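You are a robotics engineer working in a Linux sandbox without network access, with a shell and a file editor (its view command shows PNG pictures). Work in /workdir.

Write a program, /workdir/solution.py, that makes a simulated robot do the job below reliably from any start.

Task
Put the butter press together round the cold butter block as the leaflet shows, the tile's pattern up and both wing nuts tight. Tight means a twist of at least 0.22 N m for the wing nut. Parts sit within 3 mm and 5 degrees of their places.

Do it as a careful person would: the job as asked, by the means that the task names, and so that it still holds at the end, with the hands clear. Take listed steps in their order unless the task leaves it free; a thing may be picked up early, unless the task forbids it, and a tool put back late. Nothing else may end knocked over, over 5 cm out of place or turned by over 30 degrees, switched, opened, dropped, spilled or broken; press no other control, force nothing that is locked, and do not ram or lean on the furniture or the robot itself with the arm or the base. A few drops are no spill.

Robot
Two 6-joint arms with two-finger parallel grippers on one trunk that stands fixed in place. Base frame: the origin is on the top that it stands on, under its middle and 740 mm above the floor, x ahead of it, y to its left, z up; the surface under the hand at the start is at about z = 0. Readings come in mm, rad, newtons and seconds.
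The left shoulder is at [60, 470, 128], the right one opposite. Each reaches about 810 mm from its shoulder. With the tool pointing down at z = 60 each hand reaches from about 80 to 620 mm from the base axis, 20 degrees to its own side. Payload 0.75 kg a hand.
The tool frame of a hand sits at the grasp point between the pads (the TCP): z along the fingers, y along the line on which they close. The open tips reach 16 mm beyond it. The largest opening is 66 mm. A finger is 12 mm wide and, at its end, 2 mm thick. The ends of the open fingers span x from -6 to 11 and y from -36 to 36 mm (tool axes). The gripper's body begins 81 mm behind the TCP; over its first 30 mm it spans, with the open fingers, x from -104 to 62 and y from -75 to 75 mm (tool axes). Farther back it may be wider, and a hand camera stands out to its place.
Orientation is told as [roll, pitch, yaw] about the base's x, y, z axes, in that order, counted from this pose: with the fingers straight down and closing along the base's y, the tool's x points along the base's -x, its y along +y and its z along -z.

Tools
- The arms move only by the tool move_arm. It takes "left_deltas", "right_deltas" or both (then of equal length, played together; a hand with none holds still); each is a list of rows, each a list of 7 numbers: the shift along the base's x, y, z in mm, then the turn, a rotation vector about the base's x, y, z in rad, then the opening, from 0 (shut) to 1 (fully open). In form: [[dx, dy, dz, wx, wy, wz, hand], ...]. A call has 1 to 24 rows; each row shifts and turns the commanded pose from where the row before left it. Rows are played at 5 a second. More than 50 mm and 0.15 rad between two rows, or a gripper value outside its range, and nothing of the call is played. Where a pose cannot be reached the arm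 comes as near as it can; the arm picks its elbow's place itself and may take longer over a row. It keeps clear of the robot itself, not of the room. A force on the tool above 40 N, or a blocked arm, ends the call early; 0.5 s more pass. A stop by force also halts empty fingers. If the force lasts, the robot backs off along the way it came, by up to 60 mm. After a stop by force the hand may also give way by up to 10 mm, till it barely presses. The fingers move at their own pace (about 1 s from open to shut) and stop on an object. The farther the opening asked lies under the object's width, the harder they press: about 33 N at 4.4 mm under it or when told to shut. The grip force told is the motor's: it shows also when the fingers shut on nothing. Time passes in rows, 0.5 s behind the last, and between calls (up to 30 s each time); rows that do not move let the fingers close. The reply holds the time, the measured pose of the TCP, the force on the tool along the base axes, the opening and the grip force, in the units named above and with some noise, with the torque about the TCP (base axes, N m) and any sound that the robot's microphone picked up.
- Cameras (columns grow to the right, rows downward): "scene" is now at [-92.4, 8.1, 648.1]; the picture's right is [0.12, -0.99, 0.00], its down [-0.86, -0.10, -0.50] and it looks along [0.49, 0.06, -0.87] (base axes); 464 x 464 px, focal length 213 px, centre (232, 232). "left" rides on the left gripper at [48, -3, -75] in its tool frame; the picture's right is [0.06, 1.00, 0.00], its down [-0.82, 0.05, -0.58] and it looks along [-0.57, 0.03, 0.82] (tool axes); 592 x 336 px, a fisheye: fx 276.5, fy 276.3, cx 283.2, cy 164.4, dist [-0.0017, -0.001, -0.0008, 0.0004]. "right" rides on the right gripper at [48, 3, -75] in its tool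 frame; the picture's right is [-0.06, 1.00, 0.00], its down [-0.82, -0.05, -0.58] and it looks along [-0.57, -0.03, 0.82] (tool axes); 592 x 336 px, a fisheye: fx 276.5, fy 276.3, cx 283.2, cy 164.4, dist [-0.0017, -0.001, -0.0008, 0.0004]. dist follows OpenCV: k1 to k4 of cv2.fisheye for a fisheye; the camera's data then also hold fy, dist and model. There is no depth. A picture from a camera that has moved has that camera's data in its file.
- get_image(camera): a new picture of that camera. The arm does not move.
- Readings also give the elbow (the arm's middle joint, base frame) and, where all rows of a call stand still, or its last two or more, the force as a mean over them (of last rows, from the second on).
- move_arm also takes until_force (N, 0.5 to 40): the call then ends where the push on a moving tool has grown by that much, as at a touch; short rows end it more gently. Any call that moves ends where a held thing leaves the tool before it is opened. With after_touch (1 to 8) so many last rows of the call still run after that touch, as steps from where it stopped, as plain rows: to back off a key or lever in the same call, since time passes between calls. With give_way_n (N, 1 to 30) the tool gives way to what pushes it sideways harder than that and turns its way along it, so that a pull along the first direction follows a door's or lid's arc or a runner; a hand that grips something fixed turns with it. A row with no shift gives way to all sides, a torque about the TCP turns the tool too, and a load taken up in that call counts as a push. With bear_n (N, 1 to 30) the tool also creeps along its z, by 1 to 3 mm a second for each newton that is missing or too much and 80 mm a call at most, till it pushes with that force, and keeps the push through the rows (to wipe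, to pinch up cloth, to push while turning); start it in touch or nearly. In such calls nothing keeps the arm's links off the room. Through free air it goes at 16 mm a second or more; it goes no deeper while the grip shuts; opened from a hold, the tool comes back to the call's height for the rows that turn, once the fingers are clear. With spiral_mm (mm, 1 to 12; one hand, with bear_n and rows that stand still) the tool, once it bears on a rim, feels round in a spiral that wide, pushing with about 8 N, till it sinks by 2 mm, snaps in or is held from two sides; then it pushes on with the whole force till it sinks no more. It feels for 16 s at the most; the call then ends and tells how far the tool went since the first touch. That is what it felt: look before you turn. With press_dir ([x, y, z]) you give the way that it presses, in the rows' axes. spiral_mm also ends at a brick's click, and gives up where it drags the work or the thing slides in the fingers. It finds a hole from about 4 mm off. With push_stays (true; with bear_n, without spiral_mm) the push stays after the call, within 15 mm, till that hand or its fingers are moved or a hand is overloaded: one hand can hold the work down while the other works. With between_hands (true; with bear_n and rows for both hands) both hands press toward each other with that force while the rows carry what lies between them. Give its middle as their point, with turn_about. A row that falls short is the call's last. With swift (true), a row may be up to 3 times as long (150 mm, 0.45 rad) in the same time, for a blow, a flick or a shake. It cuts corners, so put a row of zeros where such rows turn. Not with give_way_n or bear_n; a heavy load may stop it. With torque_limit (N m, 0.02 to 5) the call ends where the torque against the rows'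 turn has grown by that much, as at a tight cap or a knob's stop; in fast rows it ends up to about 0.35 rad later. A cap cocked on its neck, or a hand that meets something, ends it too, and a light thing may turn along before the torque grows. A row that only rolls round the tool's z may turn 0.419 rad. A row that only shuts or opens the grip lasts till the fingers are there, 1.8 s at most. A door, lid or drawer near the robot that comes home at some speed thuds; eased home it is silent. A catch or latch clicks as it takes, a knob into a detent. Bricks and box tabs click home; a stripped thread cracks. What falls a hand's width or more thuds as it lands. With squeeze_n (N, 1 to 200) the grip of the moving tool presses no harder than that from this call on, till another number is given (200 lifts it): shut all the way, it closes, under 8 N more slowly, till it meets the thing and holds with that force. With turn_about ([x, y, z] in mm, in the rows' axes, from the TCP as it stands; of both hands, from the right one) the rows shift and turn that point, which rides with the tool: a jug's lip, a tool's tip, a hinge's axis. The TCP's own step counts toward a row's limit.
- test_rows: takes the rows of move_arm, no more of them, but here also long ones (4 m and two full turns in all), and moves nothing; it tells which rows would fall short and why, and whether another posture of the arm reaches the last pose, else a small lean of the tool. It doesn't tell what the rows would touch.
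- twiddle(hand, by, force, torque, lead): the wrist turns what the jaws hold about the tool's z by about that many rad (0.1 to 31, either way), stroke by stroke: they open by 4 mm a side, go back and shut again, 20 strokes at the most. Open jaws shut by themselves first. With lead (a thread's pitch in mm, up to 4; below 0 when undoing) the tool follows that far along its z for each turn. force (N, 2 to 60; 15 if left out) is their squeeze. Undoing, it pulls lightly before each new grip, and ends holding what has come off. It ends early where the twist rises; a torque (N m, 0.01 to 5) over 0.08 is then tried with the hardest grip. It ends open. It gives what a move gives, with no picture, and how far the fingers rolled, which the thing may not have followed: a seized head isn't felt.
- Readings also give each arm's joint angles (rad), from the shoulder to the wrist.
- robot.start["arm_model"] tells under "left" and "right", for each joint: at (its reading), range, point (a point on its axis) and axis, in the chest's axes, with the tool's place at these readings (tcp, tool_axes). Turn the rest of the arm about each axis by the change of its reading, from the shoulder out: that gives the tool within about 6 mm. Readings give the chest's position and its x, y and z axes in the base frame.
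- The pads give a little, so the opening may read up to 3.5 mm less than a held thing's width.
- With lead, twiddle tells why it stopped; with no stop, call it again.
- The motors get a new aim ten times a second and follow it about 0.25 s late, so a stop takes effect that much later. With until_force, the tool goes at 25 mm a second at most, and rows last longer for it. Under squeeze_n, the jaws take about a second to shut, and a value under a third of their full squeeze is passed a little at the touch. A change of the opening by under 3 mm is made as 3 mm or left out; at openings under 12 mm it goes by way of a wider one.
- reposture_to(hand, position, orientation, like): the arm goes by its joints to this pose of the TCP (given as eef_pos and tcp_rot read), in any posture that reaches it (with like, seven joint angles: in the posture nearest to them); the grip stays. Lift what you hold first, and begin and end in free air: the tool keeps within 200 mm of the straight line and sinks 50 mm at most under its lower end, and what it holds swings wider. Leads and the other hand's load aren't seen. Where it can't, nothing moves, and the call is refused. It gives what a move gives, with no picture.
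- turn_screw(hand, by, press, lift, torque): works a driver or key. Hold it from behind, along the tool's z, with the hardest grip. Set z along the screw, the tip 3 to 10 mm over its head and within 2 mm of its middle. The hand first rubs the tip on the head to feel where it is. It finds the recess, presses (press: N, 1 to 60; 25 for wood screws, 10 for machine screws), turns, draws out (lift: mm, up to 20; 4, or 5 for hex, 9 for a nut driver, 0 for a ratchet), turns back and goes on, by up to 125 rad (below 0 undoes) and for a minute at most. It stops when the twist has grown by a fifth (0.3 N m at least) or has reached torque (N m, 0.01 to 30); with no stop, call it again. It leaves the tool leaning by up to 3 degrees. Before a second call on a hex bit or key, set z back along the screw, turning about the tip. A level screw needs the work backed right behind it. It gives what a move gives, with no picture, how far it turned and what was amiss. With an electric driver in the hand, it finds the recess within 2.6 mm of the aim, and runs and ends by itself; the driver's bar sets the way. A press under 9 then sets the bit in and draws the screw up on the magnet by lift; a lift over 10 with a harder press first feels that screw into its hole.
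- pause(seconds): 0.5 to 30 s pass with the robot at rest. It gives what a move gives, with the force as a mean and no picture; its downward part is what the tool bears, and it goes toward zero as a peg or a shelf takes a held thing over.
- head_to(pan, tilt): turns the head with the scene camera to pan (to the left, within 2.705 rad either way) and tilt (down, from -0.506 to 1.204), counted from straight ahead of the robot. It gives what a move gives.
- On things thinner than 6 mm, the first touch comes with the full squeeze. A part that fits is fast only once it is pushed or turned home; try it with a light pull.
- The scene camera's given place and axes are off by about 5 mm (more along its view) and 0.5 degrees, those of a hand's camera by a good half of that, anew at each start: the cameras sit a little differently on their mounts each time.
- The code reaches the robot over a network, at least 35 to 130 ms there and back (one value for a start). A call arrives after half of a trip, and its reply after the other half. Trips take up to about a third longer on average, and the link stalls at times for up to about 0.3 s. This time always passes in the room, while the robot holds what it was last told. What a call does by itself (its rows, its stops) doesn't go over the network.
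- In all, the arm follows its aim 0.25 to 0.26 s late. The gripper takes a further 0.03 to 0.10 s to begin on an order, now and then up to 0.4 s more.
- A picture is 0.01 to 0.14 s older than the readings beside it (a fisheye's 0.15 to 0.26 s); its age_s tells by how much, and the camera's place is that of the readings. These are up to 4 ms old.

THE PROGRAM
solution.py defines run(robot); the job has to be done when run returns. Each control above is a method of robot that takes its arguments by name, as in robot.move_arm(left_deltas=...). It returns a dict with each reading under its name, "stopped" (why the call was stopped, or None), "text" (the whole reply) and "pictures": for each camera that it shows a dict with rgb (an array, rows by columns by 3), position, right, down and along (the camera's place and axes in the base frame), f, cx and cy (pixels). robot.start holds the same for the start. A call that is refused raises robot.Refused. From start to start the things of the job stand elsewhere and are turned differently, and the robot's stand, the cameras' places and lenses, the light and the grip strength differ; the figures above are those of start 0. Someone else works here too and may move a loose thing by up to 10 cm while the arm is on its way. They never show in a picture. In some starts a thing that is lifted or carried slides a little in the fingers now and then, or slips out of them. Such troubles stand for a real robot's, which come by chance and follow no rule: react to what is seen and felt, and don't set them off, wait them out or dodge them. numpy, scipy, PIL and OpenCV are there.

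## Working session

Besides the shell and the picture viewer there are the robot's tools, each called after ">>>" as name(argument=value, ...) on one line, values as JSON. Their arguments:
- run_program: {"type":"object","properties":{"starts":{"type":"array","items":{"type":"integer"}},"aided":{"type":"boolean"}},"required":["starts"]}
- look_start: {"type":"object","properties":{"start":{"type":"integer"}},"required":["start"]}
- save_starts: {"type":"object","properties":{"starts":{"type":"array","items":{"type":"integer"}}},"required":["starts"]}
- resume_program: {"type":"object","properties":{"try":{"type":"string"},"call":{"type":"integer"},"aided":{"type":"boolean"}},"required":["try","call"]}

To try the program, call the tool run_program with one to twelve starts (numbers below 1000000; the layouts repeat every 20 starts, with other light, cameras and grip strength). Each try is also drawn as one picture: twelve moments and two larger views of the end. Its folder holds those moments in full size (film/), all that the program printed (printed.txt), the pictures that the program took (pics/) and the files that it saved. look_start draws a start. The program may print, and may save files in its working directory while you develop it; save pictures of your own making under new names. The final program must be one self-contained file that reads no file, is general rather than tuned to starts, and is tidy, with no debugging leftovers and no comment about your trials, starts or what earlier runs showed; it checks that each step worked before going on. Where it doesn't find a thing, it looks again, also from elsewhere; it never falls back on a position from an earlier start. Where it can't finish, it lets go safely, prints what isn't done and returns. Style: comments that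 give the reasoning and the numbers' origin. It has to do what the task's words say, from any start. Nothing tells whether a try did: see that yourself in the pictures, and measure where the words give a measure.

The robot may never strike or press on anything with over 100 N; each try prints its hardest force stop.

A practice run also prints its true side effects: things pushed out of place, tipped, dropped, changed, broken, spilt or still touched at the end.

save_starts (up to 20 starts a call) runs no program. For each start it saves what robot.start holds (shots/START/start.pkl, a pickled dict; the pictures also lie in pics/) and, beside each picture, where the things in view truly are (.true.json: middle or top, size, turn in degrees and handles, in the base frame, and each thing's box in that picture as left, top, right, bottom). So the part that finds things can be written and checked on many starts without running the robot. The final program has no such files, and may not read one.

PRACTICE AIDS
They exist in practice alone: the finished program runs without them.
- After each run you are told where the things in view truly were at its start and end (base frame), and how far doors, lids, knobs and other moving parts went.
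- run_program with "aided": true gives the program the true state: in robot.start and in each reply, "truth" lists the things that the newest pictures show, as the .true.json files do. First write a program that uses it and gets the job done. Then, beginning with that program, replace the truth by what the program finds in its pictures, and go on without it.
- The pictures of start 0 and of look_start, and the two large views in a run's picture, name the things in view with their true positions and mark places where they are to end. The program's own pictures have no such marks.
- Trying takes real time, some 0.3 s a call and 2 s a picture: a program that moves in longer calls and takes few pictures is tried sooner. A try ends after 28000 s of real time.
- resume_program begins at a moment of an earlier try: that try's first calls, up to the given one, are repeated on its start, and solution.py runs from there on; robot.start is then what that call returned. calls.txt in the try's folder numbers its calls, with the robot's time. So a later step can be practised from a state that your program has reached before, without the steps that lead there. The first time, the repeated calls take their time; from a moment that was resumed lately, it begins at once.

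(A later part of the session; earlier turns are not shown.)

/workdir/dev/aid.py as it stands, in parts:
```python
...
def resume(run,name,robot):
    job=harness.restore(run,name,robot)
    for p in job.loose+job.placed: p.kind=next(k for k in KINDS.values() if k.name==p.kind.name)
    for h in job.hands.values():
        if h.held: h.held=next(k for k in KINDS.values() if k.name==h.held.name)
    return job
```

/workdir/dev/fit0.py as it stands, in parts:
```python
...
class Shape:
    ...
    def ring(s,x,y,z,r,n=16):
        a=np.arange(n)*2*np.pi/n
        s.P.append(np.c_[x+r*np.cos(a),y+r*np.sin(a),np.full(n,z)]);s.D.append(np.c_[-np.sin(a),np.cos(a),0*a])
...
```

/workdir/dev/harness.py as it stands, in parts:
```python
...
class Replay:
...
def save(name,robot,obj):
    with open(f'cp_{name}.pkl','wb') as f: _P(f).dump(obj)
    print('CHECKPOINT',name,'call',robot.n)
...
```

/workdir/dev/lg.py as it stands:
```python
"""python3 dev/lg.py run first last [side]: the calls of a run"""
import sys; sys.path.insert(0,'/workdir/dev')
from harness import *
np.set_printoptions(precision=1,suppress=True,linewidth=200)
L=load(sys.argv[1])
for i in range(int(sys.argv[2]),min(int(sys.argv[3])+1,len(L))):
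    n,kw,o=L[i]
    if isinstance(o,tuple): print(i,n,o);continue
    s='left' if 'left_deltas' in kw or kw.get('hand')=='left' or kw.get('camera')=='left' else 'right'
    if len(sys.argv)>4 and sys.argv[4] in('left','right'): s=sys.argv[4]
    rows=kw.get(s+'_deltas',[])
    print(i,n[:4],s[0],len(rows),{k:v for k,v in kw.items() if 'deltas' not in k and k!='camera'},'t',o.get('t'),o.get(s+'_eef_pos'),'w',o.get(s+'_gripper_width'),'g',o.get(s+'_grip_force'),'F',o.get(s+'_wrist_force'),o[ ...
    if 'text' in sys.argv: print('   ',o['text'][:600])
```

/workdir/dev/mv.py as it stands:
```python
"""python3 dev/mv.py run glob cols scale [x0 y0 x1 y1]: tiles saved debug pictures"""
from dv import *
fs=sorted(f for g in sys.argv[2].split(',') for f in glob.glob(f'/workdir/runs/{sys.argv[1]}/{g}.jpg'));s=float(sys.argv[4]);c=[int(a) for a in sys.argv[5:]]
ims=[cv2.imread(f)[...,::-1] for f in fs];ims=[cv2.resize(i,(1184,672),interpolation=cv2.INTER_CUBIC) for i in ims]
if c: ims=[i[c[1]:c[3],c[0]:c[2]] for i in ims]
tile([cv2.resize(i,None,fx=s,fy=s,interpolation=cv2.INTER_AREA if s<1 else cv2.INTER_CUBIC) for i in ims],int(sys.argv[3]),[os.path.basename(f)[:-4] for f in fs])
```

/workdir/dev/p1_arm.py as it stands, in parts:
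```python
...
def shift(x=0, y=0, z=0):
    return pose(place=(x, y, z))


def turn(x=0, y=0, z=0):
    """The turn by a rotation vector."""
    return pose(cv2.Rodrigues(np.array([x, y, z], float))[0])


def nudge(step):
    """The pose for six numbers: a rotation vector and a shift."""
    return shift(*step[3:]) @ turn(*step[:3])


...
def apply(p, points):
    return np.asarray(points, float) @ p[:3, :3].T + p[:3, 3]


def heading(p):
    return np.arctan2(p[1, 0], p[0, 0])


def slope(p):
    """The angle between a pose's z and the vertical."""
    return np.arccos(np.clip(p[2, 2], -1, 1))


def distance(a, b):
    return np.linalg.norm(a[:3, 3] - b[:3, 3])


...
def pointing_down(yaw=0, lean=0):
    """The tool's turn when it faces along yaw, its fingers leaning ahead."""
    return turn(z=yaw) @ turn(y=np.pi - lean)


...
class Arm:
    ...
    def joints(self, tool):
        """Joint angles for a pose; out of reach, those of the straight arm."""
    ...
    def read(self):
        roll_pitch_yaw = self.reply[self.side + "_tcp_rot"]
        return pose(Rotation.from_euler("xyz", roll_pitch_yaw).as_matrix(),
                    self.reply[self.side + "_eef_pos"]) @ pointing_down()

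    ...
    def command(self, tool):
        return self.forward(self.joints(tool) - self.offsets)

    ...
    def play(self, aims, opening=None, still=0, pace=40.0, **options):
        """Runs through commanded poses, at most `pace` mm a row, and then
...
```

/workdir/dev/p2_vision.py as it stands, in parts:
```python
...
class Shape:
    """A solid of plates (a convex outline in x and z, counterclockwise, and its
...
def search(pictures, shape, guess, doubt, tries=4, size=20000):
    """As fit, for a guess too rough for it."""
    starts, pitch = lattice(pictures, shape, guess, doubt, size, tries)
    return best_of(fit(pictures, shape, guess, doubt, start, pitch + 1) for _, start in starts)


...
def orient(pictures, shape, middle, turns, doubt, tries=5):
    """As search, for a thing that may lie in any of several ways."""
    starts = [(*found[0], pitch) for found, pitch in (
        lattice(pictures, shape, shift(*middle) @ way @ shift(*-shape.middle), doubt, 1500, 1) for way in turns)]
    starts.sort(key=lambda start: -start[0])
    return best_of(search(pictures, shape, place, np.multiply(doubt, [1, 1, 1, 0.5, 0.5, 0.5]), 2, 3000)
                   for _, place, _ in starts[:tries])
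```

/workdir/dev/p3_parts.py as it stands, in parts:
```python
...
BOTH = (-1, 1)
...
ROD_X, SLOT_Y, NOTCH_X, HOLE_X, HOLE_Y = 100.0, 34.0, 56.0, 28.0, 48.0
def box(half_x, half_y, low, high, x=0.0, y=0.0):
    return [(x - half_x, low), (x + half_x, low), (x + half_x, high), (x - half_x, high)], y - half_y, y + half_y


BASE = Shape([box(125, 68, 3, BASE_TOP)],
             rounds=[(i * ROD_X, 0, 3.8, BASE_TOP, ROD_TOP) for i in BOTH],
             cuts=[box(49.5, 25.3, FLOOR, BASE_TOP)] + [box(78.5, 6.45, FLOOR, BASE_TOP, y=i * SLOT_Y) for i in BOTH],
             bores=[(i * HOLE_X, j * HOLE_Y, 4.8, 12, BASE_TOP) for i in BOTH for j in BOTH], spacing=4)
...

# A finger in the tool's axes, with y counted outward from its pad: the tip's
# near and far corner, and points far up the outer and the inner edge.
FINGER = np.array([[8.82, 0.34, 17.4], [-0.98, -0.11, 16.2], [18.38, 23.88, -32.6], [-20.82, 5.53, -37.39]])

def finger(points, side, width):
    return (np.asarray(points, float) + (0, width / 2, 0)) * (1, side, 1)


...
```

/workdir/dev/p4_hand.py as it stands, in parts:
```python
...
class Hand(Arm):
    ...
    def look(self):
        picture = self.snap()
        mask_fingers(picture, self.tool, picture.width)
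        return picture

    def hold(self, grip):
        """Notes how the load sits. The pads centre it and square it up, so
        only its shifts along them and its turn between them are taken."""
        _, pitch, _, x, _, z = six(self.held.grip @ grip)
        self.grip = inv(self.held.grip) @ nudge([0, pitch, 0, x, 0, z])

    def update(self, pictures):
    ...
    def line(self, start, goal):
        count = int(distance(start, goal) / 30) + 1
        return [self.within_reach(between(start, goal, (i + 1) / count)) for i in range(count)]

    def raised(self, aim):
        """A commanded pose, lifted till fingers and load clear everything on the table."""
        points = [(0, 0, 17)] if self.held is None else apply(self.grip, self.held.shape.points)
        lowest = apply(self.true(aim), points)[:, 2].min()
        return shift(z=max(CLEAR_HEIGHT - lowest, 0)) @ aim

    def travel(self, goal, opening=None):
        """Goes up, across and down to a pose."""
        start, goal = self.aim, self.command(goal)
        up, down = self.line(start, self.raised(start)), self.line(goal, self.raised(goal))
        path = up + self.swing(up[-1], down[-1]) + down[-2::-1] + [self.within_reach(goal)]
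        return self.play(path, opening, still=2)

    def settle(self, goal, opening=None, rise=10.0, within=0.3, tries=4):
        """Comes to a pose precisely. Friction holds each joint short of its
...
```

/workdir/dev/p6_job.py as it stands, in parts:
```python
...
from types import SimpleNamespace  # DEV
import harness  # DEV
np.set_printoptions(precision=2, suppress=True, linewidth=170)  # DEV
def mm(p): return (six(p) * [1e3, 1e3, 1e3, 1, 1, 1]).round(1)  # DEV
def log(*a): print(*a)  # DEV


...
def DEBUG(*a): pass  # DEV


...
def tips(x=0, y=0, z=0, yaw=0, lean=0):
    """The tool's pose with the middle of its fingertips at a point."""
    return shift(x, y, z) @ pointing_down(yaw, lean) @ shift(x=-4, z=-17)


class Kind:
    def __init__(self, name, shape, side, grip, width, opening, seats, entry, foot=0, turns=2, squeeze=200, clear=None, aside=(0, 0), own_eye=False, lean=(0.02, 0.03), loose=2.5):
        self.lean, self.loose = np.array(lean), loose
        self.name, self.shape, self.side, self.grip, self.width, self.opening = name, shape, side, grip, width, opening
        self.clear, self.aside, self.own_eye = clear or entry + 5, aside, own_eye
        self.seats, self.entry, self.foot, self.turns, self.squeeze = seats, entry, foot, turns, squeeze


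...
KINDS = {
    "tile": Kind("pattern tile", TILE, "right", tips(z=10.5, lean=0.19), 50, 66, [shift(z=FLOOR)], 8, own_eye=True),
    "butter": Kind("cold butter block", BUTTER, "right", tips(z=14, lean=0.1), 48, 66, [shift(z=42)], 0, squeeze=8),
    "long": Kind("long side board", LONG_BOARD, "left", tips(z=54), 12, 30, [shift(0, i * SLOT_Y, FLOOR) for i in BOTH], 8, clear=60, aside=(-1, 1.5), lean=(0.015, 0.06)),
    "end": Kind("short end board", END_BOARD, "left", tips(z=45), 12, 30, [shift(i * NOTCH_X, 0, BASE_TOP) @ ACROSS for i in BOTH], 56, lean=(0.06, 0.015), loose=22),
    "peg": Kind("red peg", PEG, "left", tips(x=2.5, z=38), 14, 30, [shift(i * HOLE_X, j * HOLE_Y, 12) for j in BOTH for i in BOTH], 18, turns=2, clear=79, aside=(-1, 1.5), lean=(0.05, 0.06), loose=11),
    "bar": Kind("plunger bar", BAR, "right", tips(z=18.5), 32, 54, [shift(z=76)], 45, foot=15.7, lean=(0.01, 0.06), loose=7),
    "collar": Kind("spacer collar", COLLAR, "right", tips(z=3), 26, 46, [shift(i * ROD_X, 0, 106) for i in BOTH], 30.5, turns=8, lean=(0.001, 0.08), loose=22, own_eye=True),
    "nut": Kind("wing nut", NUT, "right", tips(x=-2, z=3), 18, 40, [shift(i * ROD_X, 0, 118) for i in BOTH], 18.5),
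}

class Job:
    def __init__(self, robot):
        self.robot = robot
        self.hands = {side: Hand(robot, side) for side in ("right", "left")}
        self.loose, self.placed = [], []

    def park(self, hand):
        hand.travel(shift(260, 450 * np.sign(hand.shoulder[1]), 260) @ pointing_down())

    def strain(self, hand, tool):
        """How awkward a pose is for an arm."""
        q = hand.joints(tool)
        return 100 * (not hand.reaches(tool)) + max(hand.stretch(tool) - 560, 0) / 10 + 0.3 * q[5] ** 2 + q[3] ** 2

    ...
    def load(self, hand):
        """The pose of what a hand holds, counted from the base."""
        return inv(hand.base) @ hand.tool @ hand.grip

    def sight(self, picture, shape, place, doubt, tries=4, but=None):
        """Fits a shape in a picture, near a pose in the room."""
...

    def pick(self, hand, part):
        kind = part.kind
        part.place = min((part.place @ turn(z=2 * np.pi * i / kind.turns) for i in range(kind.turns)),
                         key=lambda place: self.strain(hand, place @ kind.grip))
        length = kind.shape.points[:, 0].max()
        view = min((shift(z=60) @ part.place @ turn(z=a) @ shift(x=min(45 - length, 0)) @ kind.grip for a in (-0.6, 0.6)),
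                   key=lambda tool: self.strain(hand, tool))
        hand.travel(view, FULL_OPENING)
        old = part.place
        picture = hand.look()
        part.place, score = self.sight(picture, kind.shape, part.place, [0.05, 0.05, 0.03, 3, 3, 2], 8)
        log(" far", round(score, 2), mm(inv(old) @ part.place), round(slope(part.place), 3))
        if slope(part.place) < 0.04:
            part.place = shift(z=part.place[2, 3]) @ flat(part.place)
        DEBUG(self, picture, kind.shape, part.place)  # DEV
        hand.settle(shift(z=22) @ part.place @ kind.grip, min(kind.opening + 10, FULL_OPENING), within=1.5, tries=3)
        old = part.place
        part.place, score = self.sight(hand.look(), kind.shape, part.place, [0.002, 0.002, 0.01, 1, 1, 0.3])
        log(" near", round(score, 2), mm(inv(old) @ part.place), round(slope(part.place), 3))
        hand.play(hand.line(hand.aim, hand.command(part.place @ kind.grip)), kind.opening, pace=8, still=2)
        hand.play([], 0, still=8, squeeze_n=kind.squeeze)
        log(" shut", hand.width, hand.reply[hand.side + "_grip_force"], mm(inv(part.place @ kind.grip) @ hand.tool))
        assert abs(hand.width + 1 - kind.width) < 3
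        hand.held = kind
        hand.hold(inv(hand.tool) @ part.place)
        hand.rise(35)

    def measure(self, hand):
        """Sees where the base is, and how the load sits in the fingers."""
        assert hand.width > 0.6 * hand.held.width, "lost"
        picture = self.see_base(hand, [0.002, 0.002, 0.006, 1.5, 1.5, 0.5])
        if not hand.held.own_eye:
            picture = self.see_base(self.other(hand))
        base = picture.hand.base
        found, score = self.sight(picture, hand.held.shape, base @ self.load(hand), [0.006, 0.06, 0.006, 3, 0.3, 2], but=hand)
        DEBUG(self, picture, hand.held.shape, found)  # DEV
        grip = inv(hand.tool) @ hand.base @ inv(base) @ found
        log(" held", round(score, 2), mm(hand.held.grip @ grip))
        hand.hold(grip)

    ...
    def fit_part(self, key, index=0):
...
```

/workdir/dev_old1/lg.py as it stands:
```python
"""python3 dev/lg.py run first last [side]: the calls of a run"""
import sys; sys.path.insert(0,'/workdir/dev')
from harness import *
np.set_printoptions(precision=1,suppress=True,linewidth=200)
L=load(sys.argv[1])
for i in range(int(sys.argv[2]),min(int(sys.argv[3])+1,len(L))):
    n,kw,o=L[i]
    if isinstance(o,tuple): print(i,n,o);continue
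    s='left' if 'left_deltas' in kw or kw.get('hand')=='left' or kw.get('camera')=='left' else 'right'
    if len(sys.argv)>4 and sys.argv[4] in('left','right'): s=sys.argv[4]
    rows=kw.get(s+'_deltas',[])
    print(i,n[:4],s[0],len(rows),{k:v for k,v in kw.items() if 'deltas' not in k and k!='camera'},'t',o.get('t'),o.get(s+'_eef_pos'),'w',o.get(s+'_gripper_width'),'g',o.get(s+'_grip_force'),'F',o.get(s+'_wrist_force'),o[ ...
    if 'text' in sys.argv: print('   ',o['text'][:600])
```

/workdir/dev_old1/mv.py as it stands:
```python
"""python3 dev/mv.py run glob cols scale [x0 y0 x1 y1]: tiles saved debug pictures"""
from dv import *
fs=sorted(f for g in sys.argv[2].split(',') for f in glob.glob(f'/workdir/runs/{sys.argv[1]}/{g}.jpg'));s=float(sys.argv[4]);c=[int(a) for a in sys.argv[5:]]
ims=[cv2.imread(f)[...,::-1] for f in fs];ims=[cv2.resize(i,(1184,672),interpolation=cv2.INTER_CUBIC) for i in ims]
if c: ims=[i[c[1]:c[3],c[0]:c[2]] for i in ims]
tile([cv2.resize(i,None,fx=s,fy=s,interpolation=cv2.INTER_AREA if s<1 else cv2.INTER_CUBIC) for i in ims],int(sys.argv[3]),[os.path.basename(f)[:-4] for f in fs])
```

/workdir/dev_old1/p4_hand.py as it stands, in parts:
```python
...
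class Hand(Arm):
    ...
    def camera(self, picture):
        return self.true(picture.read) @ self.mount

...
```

View /workdir/v/a.png

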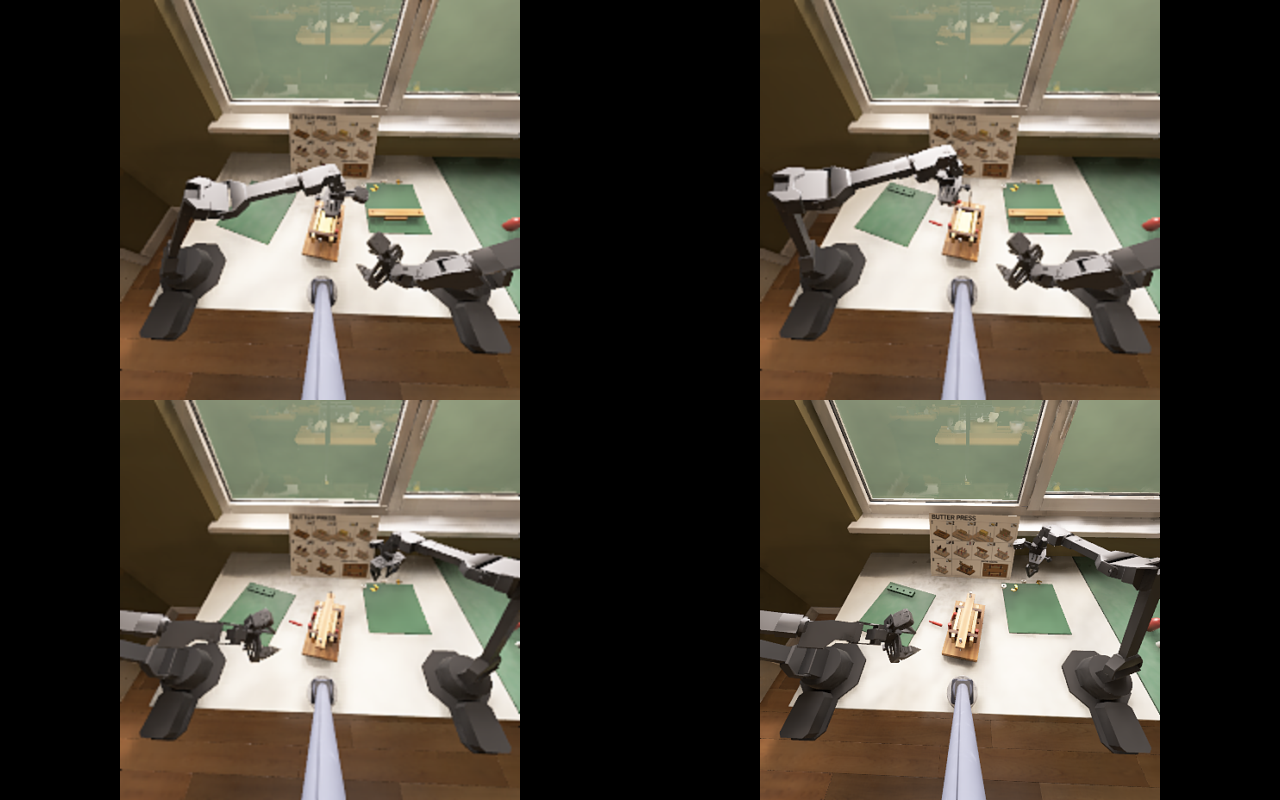

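```bash
cd /workdir; cp -r dev dev_old2; python3 - <<'E'
import re
s=open('dev/p3_parts.py').read()
s+='''

# The tips' corners, and the corners of the gripper's body and of its camera.
TIP_CORNERS = [(x, 2, 17) for x in (-1, 9)]
BODY_CORNERS = np.array([(x, side * y, z) for side in BOTH for x, y, z in (
    (-104, 30, -81), (-104, 30, -111), (-30, 75, -81), (30, 75, -81), (65, 25, -63), (65, 25, -111))])


def gripper_depth(points, opening):
    """How deep points (tool axes) lie in the room that the gripper takes up,
    the gap between its fingers included. Below zero they lie outside."""
    x, y, back = points[:, 0], np.abs(points[:, 1]), 17 - points[:, 2]
    fingers = [back, 110 - back, x + 1 + 0.37 * back, 9 + 0.3 * back - x, opening / 2 + 2 + 0.46 * back - y]
    body = [back - 90, 230 - back, x + 104, 65 - x, 75 - y]
    return np.maximum(np.min(fingers, 0), np.min(body, 0))
'''
s=s.replace("\n\n# A finger in the tool's axes","\nMAT = Shape([box(130, 140, 0, 8)], spacing=6)\n\n# A finger in the tool's axes",1)
open('dev/p3_parts.py','w').write(s)

s=open('dev/p4_hand.py').read()
s=s.replace('''        _, pitch, _, x, _, z = six(self.held.grip @ grip)
        self.grip = inv(self.held.grip) @ nudge([0, pitch, 0, x, 0, z])
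''','''        about = shift(*(self.grip @ shift(*self.held.shape.middle))[:3, 3])
        _, pitch, _, x, _, z = six(inv(about) @ grip @ inv(self.grip) @ about)
        self.grip = about @ nudge([0, pitch, 0, x, 0, z]) @ inv(about) @ self.grip
''')
s=s.replace('''        points = [(0, 0, 17)] if self.held is None else apply(self.grip, self.held.shape.points)
''','''        points = np.vstack([BODY_CORNERS, TIP_CORNERS] + [apply(self.grip, held.shape.points) for held in [self.held] if held])
''')
open('dev/p4_hand.py','w').write(s)

s=open('dev/p6_job.py').read()
s=s.replace("lean=(0.02, 0.03), loose=2.5):\n","lean=(0.02, 0.03), loose=2.5, pinches=(), steady=0.1):\n        self.pinches, self.steady = pinches, steady\n")
s=s.replace('''tips(z=3), 26, 46, [shift(i * ROD_X, 0, 106) for i in BOTH], 30.5, turns=8, lean=(0.001, 0.08), loose=22, own_eye=True),''','''tips(z=2), 26, 42, [shift(i * ROD_X, 0, 106) for i in BOTH], 30.5, turns=12, lean=(0.001, 0.08), loose=22, own_eye=True,
                   pinches=[apply(turn(z=a * np.pi / 12), [(-13, 0, 6), (13, 0, 6)]) for a in range(12)], steady=0.5),''')
s=s.replace('''tips(x=-2, z=3), 18, 40, [shift(i * ROD_X, 0, 118) for i in BOTH], 18.5),''','''ACROSS @ tips(x=-4, z=1), 44, 58, [shift(i * ROD_X, 0, 118) for i in BOTH], 18.5, own_eye=True,
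                pinches=[[(-22, 0, 17), (22, 0, 17)]], steady=0.55),''')
a=s.index("    def pick(self, hand, part):");b=s.index("    def measure(self, hand):")
s=s[:a]+'''    def ground(self, points):
        """The height of the table, or of a mat, under points."""
        on = [np.all(np.abs(apply(inv(mat), points)[..., :2]) < MAT.points.max(0)[:2] + 1.5, -1) for mat in self.mats]
        return MAT.points[:, 2].max() * np.any(on, 0)

    def obstacles(self, hand, but):
        """Points of all that a hand must keep clear of."""
        things = [(part.kind.shape, part.place) for part in self.loose if part is not but]
        things += [(BASE, hand.base)] + [(part.kind.shape, hand.base @ part.seat) for part in self.placed if part is not but]
        return np.vstack([apply(place, shape.points[::2]) for shape, place in things] + [self.leaflet])

    def trouble(self, hand, tool, opening, obstacles):
        """How much speaks against a pose: up to 5 is nothing to worry about."""
        depth = gripper_depth(apply(inv(tool), obstacles), opening).max()
        corners = apply(tool, BODY_CORNERS)
        return self.strain(hand, tool) + 2 * max(depth + 5, 0) + max(12 - np.min(corners[:, 2] - self.ground(corners)), 0)

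    def above_ground(self, tool, kind):
        """A pose, raised as far as the fingertips need while they close."""
        corners = apply(tool, [finger(TIP_CORNERS, side, width) for side in BOTH for width in (kind.width - 4, kind.opening)])
        return shift(z=max(np.max(self.ground(corners) + 0.5 - corners[..., 2]), 0)) @ tool

    def final_grips(self, part):
        """Poses that take a part the way it is put in, each with a cost."""
        kind = part.kind
        if slope(part.place) < 0.3:
            for i in range(kind.turns):
                tool = part.place @ turn(z=2 * np.pi * i / kind.turns) @ kind.grip
                raised = self.above_ground(tool, kind)
                yield distance(tool, raised), raised, inv(tool) @ raised

    def turning_grips(self, part):
        """Poses that pinch a part at any lean, each with a cost. The more
        they come from the part's top side, the better they can stand it up."""
        for ends in apply(part.place, part.kind.pinches):
            for a, b in (ends, ends[::-1]):
                x, y, z = (b - a) / np.linalg.norm(b - a)
                for roll, lean in product(z * np.array([0, 0.5, 1]), np.arange(-0.9, 0.91, 0.1)):
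                    if abs(z) < 0.45:
                        # The tips' lower corner goes 8 mm below the pinch.
                        attitude = turn(z=np.arctan2(-x, y)) @ turn(x=roll) @ pointing_down(0, lean)
                        tool = shift(*(a + b) / 2 - (0, 0, 8)) @ attitude @ shift(-4 - np.clip(10 * lean, -5, 5), 0, -17)
                        raised = self.above_ground(tool, part.kind)
                        hold = 8 - distance(tool, raised) - abs(z - roll) * part.kind.width / 2
                        pitch = np.arccos(np.clip(-tool[:3, 2] @ part.place[:3, 2], -1, 1))
                        yield 2 * max(4 - hold, 0) + 5 * abs(z - roll) + pitch + 10 * max(pitch - 0.7, 0), raised, None

    def choose(self, hand, grips, opening, but):
        """The best of some poses, and its trouble."""
        obstacles = self.obstacles(hand, but)
        rated = [(cost + self.trouble(hand, tool, opening, obstacles), tool) for cost, tool, *_ in grips]
        return min(rated, key=lambda pair: pair[0], default=(np.inf, None))

    def inspect(self, hand, part):
        """Finds just how a part lies, from two sides."""
        kind = part.kind
        middle = shift(*apply(part.place, kind.shape.middle))
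        rise = max(apply(part.place, kind.shape.points)[:, 2].max() - middle[2, 3] + 45, 55)
        pictures, yaws = [], np.arange(16) * np.pi / 8
        for _ in range(2):
            _, view = self.choose(hand, [(lean, middle @ tips(z=rise, yaw=yaw, lean=lean)) for yaw in yaws for lean in (0, 0.3)], FULL_OPENING, None)
            yaws = heading(view) + np.pi + np.array([-1.3, -1, 1, 1.3])
            hand.travel(view, FULL_OPENING)
            pictures.append(hand.look())
        middle = apply(part.place, kind.shape.middle)
        found = orient(pictures, kind.shape, middle, WAYS[kind.name], [0.12, 0.12, 0.12 * (kind.turns < 3) + 0.001, 4, 4, 4])
        log(" seen", round(found.score, 2), apply(found.place, kind.shape.middle), "slope", round(slope(found.place), 2))
        for picture in pictures: DEBUG(self, picture, kind.shape, found.place)  # DEV
        part.place = found.place
        if slope(part.place) < 0.2:
            part.place = shift(*apply(part.place, kind.shape.middle)) @ turn(z=heading(part.place)) @ shift(*-kind.shape.middle)

    def grasp(self, hand, part, tool):
        kind = part.kind
        hand.travel(shift(z=32) @ tool, min(kind.opening + 10, FULL_OPENING))
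        hand.settle(shift(z=20) @ tool, within=1.5, tries=3)
        picture = hand.look()
        found, score = self.sight(picture, kind.shape, part.place, [0.01, 0.01, 0.01, 1.5, 1.5, 1.5])
        DEBUG(self, picture, kind.shape, found)  # DEV
        moved = (apply(found, kind.shape.middle) - apply(part.place, kind.shape.middle)) * (1, 1, 0.5)
        log(" near", round(score, 2), moved)
        part.place, tool = shift(*moved) @ part.place, shift(*moved) @ tool
        hand.play(hand.line(hand.aim, hand.command(tool)), kind.opening, pace=8, still=2)
        log(" at", mm(inv(tool) @ hand.tool), hand.force)
        hand.play([], 0, still=8, squeeze_n=kind.squeeze)
        log(" shut", hand.width, hand.reply[hand.side + "_grip_force"], mm(inv(tool) @ hand.tool))
        assert abs(hand.width + 1 - kind.width) < 4
        hand.held, hand.grip = kind, inv(tool) @ part.place
        hand.hold(inv(hand.tool) @ part.place)
        hand.rise(35)

    def free_spot(self, hand, part):
        """A place on the nearest mat with room round it, at an easy reach."""
        obstacles = self.obstacles(hand, part)[:, :2]
        spots = [apply(mat, (x, y, 8)) for mat in self.mats for x, y in product(range(-80, 81, 20), repeat=2)]
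        return max(spots, key=lambda spot: min(np.linalg.norm(obstacles - spot[:2], axis=1).min(), 130)
                   - 0.3 * abs(np.linalg.norm(spot - hand.shoulder) - 370))

    def lay_down(self, hand, part):
        """Sets the load down, upright if the arm can lean far enough for that,
        else as it lay, but turned so that the next grip can do it."""
        kind, spot = part.kind, self.free_spot(hand, part)
        picture = hand.look()
        found = search([picture], kind.shape, hand.tool @ hand.grip, [0.08, 0.08, 0.08, 2, 2, 2])
        DEBUG(self, picture, kind.shape, found.place)  # DEV
        log(" in hand", round(found.score, 2), mm(inv(hand.tool @ hand.grip) @ found.place))
        if found.score > 0.5:
            hand.grip = inv(hand.tool) @ found.place
        toward = heading(turn(z=np.arctan2(*(spot - hand.shoulder)[1::-1])))
        upright, lying = [], []
        for yaw, lean in product(np.arange(16) * np.pi / 8, np.arange(-1, 1.01, 0.05)):
            place = pointing_down(yaw, lean) @ hand.grip
            points = apply(place, kind.shape.points)
            tool = shift(*spot - (*points.mean(0)[:2], points[:, 2].min())) @ pointing_down(yaw, lean)
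            if slope(place) < kind.steady:
                upright.append((4 * slope(place) / kind.steady, tool))
            if abs(slope(place) - slope(part.place)) < 0.1:
                lying.append((5 * abs(np.cos(np.arctan2(place[1, 2], place[0, 2]) - toward)), tool))
        cost, tool = self.choose(hand, upright, kind.opening, part)
        if cost > 12:
            cost, tool = self.choose(hand, lying, kind.opening, part)
        part.place = tool @ hand.grip
        log(" lay", round(cost, 1), spot, "slope", round(slope(part.place), 2), "q", hand.joints(tool))
        hand.travel(shift(z=25) @ tool)
        hand.settle(shift(z=10) @ tool, within=2, tries=2)
        hand.play([hand.command(shift(z=-0.5) @ tool)], pace=4, still=2)
        log(" down", mm(inv(tool) @ hand.tool), hand.force)
        hand.play([], kind.width + 6, still=5)
        hand.held = None
        hand.play([], kind.opening, still=2)
        hand.rise(40)

    def pick(self, hand, part):
        kind = part.kind
        for _ in range(4):
            self.inspect(hand, part)
            cost, tool = self.choose(hand, self.final_grips(part), kind.opening, part)
            log(" final", round(cost, 1))
            if cost < 12:
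                return self.grasp(hand, part, tool)
            cost, tool = self.choose(hand, self.turning_grips(part), kind.opening, part)
            log(" turning", round(cost, 1), "lean", round(np.arcsin(-tool[2, 0]), 2), "roll", round(tool[2, 1], 2), "tips", apply(tool, (4, 0, 17)), "q", hand.joints(tool))
            self.grasp(hand, part, tool)
            self.lay_down(hand, part)
        raise RuntimeError("no grip")

'''+s[b:]
s=s.replace("class Job:",'''def ring(count, span=2 * np.pi):
    return [turn(z=span * i / count) for i in range(count)]


WAYS = {"wing nut": ring(6, np.pi) + [spin @ turn(x=tilt) @ turn(z=roll) for spin in ring(16) for tilt, roll in ((1.57, 0), (1.57, 0.35), (1.57, -0.35), (2.05, 0))],
        "spacer collar": [np.eye(4)] + [spin @ turn(x=0.5) for spin in ring(8)]}


class Job:''',1)
s=s.replace("import harness  # DEV","import harness  # DEV\nfrom itertools import product  # DEV")
s=s.replace('''        log(" held", round(score, 2), mm(hand.held.grip @ grip))''','''        log(" held", round(score, 2), mm(inv(hand.grip) @ grip))''')
open('dev/p6_job.py','w').write(s)
E
cat > dev/t31.py <<'E'
from dv import *
from aid import *
def prep(robot):
    job=resume('026_start17','seen',robot);R=job.hands['right']
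    job.mats=[shift(371,-312)@turn(z=-np.pi/2)]
    job.leaflet=np.array([(510+.55*z,y,z) for y in range(-260,261,15) for z in range(0,266,15)])
    P=pickle.load(open('/workdir/v/small.pkl','rb'))
    job.loose=[SimpleNamespace(kind=KINDS[k],place=p,seat=None) for k,p in zip(('nut','nut','collar','collar'),P)]
    return job
if __name__=='__main__':
    job=prep(harness.Replay('026_start17'));R=job.hands['right']
    for part in job.loose:
        t=time.time()
        for g in (job.final_grips,job.turning_grips):
            c,tool=job.choose(R,g(part),part.kind.opening,part)
            if tool is not None: print(part.kind.name,g.__name__,round(c,1),"lean", round(np.arcsin(-tool[2, 0]), 2), "roll", round(tool[2, 1], 2), "tips", apply(tool, (4, 0, 17)), "q", R.joints(tool),round(time.time()-t,2))
        print(job.free_spot(R,part))
E
cd dev; python3 t31.py
```

```text
wing nut turning_grips 12.5 lean 0.0 roll 0.03 tips [ 469.81 -237.4     9.5 ] q [ 0.53  0.7   1.34 -0.03  1.09  2.8 ] 0.04
[ 371. -312.    8.]
wing nut turning_grips 13.4 lean 0.79 roll 0.14 tips [ 521.54 -375.79    8.94] q [-0.1   0.62  1.76  1.19  0.79 -1.84] 0.04
[ 311. -232.    8.]
spacer collar final_grips 2.6 lean -0.15 roll 0.02 tips [ 481.93 -187.47    9.  ] q [ 0.62  0.74  1.29 -0.08  0.99 -2.77] 0.0
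spacer collar turning_grips 0.2 lean 0.3 roll -0.09 tips [ 483.28 -185.45    8.84] q [ 0.6   0.66  1.44 -0.03  0.73 -0.19] 0.48
[ 311. -232.    8.]
spacer collar turning_grips 1.9 lean 0.4 roll 0.0 tips [ 525.36 -294.84    2.73] q [ 0.37  0.6   1.6  -0.03  0.54  0.06] 0.48
[ 311. -232.    8.]
```

```bash
cd /workdir; cat > solution.py <<'E'
import sys; sys.path.insert(0,'/workdir/dev')
from t31 import *
def main(robot):
    job=prep(robot);R,L=job.hands['right'],job.hands['left']
    job.fit_part('collar',0);job.fit_part('collar',1)
    harness.save('collars',robot,job)
    for t in robot.last.get('truth',[]):
        if t['name'] in('spacer collar','wing nut','plunger bar'): print(t)
    for part in job.loose[::-1]:
        log('== nut',robot.n)
        job.pick(R,part)
        if part is job.loose[1]: job.lay_down(R,part)
    harness.save('nut',robot,job)
    print('done')
def run(robot): harness.go(robot,main)
E
```

```text
(no output)
```

>>> resume_program(try="026_start17", call=597, aided=true)

```text
start 17: the program ran to its end; ended at 1302 s after 121 calls; force stops 0; side effects: none; picture: runs/027_start17/film.png
truly, at the start (base frame, mm): butter press base middle [340.0, 10.0, 68.0], turned 167.0 degrees; pattern tile middle [145.0, -294.0, 10.0], turned 1.0 degrees; cold butter block middle [149.0, -202.0, 17.0], turned 146.0 degrees; long side board middle [254.0, 360.0, 40.0], turned -109.0 degrees; short end board middle [382.0, 351.0, 36.0], turned -109.0 degrees; spacer collar middle [481.0, -198.0, 14.0], turned 157.0 degrees; long side board middle [309.0, 342.0, 40.0], turned -109.0 degrees; short end board middle [353.0, 228.0, 36.0], turned -109.0 degrees; red peg middle [464.0, 357.0, 39.0], turned 71.0 degrees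; red peg middle [453.0, 323.0, 39.0], turned 71.0 degrees; red peg middle [441.0, 289.0, 39.0], turned 71.0 degrees; red peg middle [430.0, 255.0, 39.0], turned 71.0 degrees; plunger bar middle [316.0, -312.0, 23.0], turned 92.0 degrees; wing nut middle [466.0, -251.0, 17.0], turned 140.0 degrees; wing nut middle [519.0, -385.0, 9.0], turned -39.0 degrees; green parts board middle [339.0, 300.0, 12.0], turned -109.0 degrees
truly, at the end (base frame, mm): butter press base middle [239.0, -8.0, 68.0], turned 170.0 degrees; long side board middle [246.0, 25.0, 54.0], turned -10.0 degrees; short end board middle [185.0, 1.0, 58.0], turned -100.0 degrees; spacer collar middle [141.0, 9.0, 112.0], turned 78.0 degrees; long side board middle [234.0, -42.0, 54.0], turned -10.0 degrees; short end board middle [295.0, -18.0, 58.0], turned -100.0 degrees; spacer collar middle [338.0, -24.0, 112.0], turned -120.0 degrees; red peg middle [265.0, 122.0, 7.0], turned 161.0 degrees; red peg middle [218.0, 54.0, 61.0], turned -89.0 degrees; red peg middle [268.0, 41.0, 61.0], turned -89.0 degrees; plunger bar middle [240.0, -9.0, 91.0], turned -10.0 degrees; wing nut middle [445.0, -300.0, 17.0], turned 173.0 degrees; wing nut middle [311.0, -239.0, 21.0], turned -46.0 degrees; green parts board middle [370.0, -322.0, 4.0], turned -90.0 degrees; green parts board middle [327.0, 304.0, 12.0], turned -108.0 degrees; butter press leaflet middle [640.0, -34.0, 133.0], turned -92.0 degrees
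294s real {'move': 260, 'get_': 22} | AssertionError
```

```bash
cd /workdir; cat runs/027_start17/out.txt | cut -c1-200; ls runs/027_start17/*.jpg | wc -l
```

```text
== collar 0 call 0
 seen 0.74 [ 480.62 -187.79   14.51] slope 0.03
 final 1.6
 near 0.86 [ 0.26  0.16 -0.31]
 at [ 3.1  0.8  3.3 -0.   0.9  0.4] [0.6 0.  2.2]
 shut 24.2 31.3 [ 1.9 -1.1  3.3 -0.5  0.9  1.3]
 held 0.58 [-3.3 21.8  0.   0.4 -0.9 -1.9]
 hover [65.1 43.6  0.3  0.8  0.1 36. ]
 press [66.  44.1 -0.7  0.6  0.3 30.5] [1.1 1.3 2.8]
   21.8
 -> True [ 12.1  10.7 -16.    1.7  -0.5  15.2]
 placed 0.79 [-43.1 -14.8   0.   -0.8   0.2   3.1]
 base l 0.47 [ 0.  -6.8  2.3  9.4 12.2 -4. ]
 placed 0.57 [-5.2 -8.   0.   1.3  1.4  2.8]
== collar 1 call 29
 seen 0.72 [ 521.94 -295.99   11.19] slope 0.36
 final inf
 turning 1.9 lean 0.48 roll 0.3 tips [ 525.07 -292.82    9.65] q [ 0.14  0.73  1.41  0.7   0.97 -1.14]
 near 0.63 [ 0.69  2.21 -0.94]
 at [-2.8 -1.1  0.3 -0.2 -0.2 -2.7] [-0.1 -2.7  6.2]
 shut 25.0 30.8 [-2.  -1.3 -2.3  0.4 -0.2 -0.9]
 in hand 0.84 [11.1 13.2  0.2 -1.2 -0.7  0.2]
 lay 2.0 [ 311. -232.    8.] slope 0.25 q [ 0.75  0.17  2.21  0.05  0.32 -0.08]
 down [-1.8 -1.  -3.5 -1.4  0.3  0.2] [-0.2  1.5  2.3]
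 seen 0.77 [ 308.9  -234.3    12.84] slope 0.25
 final 1.9
 near 0.49 [-1.51 -0.06  0.71]
 at [ 3.4 -4.5 -8.6 -0.3  0.5 -0.2] [0.8 0.2 2.9]
 shut 25.0 31.5 [-0.1  0.1 -5.1  0.4  1.1  0.1]
 held 0.48 [-16.1 211.    0.8  -0.5   1.6  -2.8]
 hover [-84.2  -2.    0.9  -0.2   0.5  34.9]
 press [-84.2  -1.7  -0.6  -0.6  -0.3  28.7] [5.3 9.5 1.6]
   32.3 27.2 d16.8
 -> True [ 17.7 -14.8 -13.2   1.4   1.8  16.7]
 placed 0.74 [ 33.4 -17.5  -0.    0.4   1.    1.7]
 base l 0.63 [ 4.9  0.8 -1.1  1.8 -5.1 -4.1]
 placed 0.94 [ 8.8 20.4 -0.  -0.7 -0.3 -4.9]
CHECKPOINT collars call 75
{'name': 'spacer collar', 'centre': [141.0, 9.0, 112.0], 'size': [26.0, 25.0, 12.0], 'yaw': 78.0, 'tilt': 0, 'foot_top_z': [106.0, 118.0]}
{'name': 'spacer collar', 'centre': [338.0, -24.0, 112.0], 'size': [26.0, 25.0, 12.0], 'yaw': -120.0, 'tilt': 0, 'foot_top_z': [106.0, 118.0]}
{'name': 'plunger bar', 'centre': [240.0, -9.0, 91.0], 'size': [236.0, 53.0, 30.0], 'yaw': -10.0, 'tilt': 0, 'foot_top_z': [76.0, 106.0]}
{'name': 'wing nut', 'centre': [468.0, -252.0, 17.0], 'size': [44.0, 18.0, 25.0], 'yaw': 140.0, 'tilt': 90, 'foot_top_z': [1.0, 32.0]}
== nut 75
 seen 0.65 [ 521.68 -374.76    8.7 ] slope 1.57
 final inf
 turning 12.2 lean 0.79 roll 0.14 tips [ 521.45 -375.87    8.89] q [-0.1   0.62  1.76  1.2   0.78 -1.84]
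 near 0.7 [1.07 0.71 0.54]
 at [-4.3  3.2  1.6 -0.4  1.1 -0.7] [-1.8 -1.5  4.1]
 shut 42.1 31.0 [ 0.1 -2.2  4.1 -0.8  1.  -0.4]
 in hand 0.71 [ -6.5  35.7 -15.2  -0.    0.7  -0.3]
 lay 0.9 [ 311. -232.    8.] slope 0.12 q [ 0.77  0.8   1.29 -0.01  1.7  -0.02]
 down [ 0.2  0.6 -9.1 -1.  -0.3 -0.3] [ 1.4 -0.6  2.6]
 seen 0.75 [ 312.95 -229.76   18.96] slope 0.02
 final 1.0
 near 0.7 [-0.11  0.02  0.52]
 at [ 1.9 -2.6  0.8  0.7  0.7 -1.5] [ 0.2 -0.3  2. ]
 shut 41.0 30.9 [2.7 4.4 0.6 1.5 0.6 0.1]
 in hand 0.68 [-12.2  -2.9   2.   -0.   -0.6   1.6]
 lay 0.1 [ 311. -232.    8.] slope 0.02 q [ 0.76  0.37  1.88  0.    0.89 -0.03]
 down [-1.1  2.7 -2.1  0.2  0.2 -0.3] [ 0.6 -0.5  5.7]
== nut 111
 seen 0.68 [ 469.2  -242.37   15.42] slope 1.57
 final inf
 turning 21.9 lean 0.3 roll 0.0 tips [ 473.9  -236.7     9.98] q [ 0.46  0.58  1.57  0.18  0.72 -0.54]
 near 0.65 [0.4  0.55 0.62]
 at [-2.7  0.3 -5.4  0.1  1.2 -0.1] [0.5 0.3 3. ]
 shut 16.4 0.0 [-4.3  0.4 -7.3 -0.3  2.   0. ]
Traceback (most recent call last):
  File "/workdir/dev/harness.py", line 42, in go
    try: fn(r)
         ~~^^^
  File "solution.py", line 11, in main
    job.pick(R,part)
    ~~~~~~~~^^^^^^^^
  File "/workdir/dev/p6_job.py", line 249, in pick
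    self.grasp(hand, part, tool)
    ~~~~~~~~~~^^^^^^^^^^^^^^^^^^
  File "/workdir/dev/p6_job.py", line 193, in grasp
    assert abs(hand.width + 1 - kind.width) < 4
           ^^^^^^^^^^^^^^^^^^^^^^^^^^^^^^^^^^^^
AssertionError
21
```

```bash
cd /workdir; python3 dev/mv.py 027_start17 'm_*' 4 0.5 300 0 1000 560; ls runs/027_start17/m_*| tr '\n' ' ' | sed 's/runs.027_start17.//g'; python3 dev/lg.py 027_start17 112 121
```

```text
m_0004.jpg m_0009.jpg m_0018.jpg m_0028.jpg m_0029.jpg m_0034.jpg m_0038.jpg m_0042.jpg m_0052.jpg m_0056.jpg m_0063.jpg m_0074.jpg m_0075.jpg m_0079.jpg m_0083.jpg m_0087.jpg m_0098.jpg m_0101.jpg m_0105.jpg m_0115.jpg m_0119.jpg 112 move r 18 {} t 1284.2 [469.5, -246.9, 83.4] w 65.9 g 0.1 F [0.9, 0.4, 2.4]  
113 get_ r 0 {} t None None w None g None F None  
114 move r 19 {} t 1288.6 [467.5, -246.4, 84.9] w 65.9 g 0.1 F [0.4, 0.1, 1.3]  
115 get_ r 0 {} t None None w None g None F None  
116 move r 19 {} t 1294.5 [469.7, -244.6, 54.2] w 65.9 g 0.1 F [0.5, 0.0, 1.6]  
117 move r 7 {} t 1296.5 [471.1, -247.1, 40.7] w 65.9 g 0.1 F [0.6, 1.1, 2.4]  
118 move r 7 {} t 1298.4 [472.3, -246.8, 42.4] w 65.9 g 0.0 F [0.5, 0.3, 1.4]  
119 get_ r 0 {} t None None w None g None F None  
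120 move r 5 {} t 1300.2 [471.4, -245.1, 23.9] w 57.7 g 0.1 F [0.5, 0.3, 3.0]  
121 move r 8 {'squeeze_n': 200} t 1302.1 [471.0, -244.2, 23.9] w 16.4 g 0.0 F [-1.5, -0.1, 1.3] stopped in row 6 (right hand): the held thing left the tool; the commanded pose is now the measured one 
```

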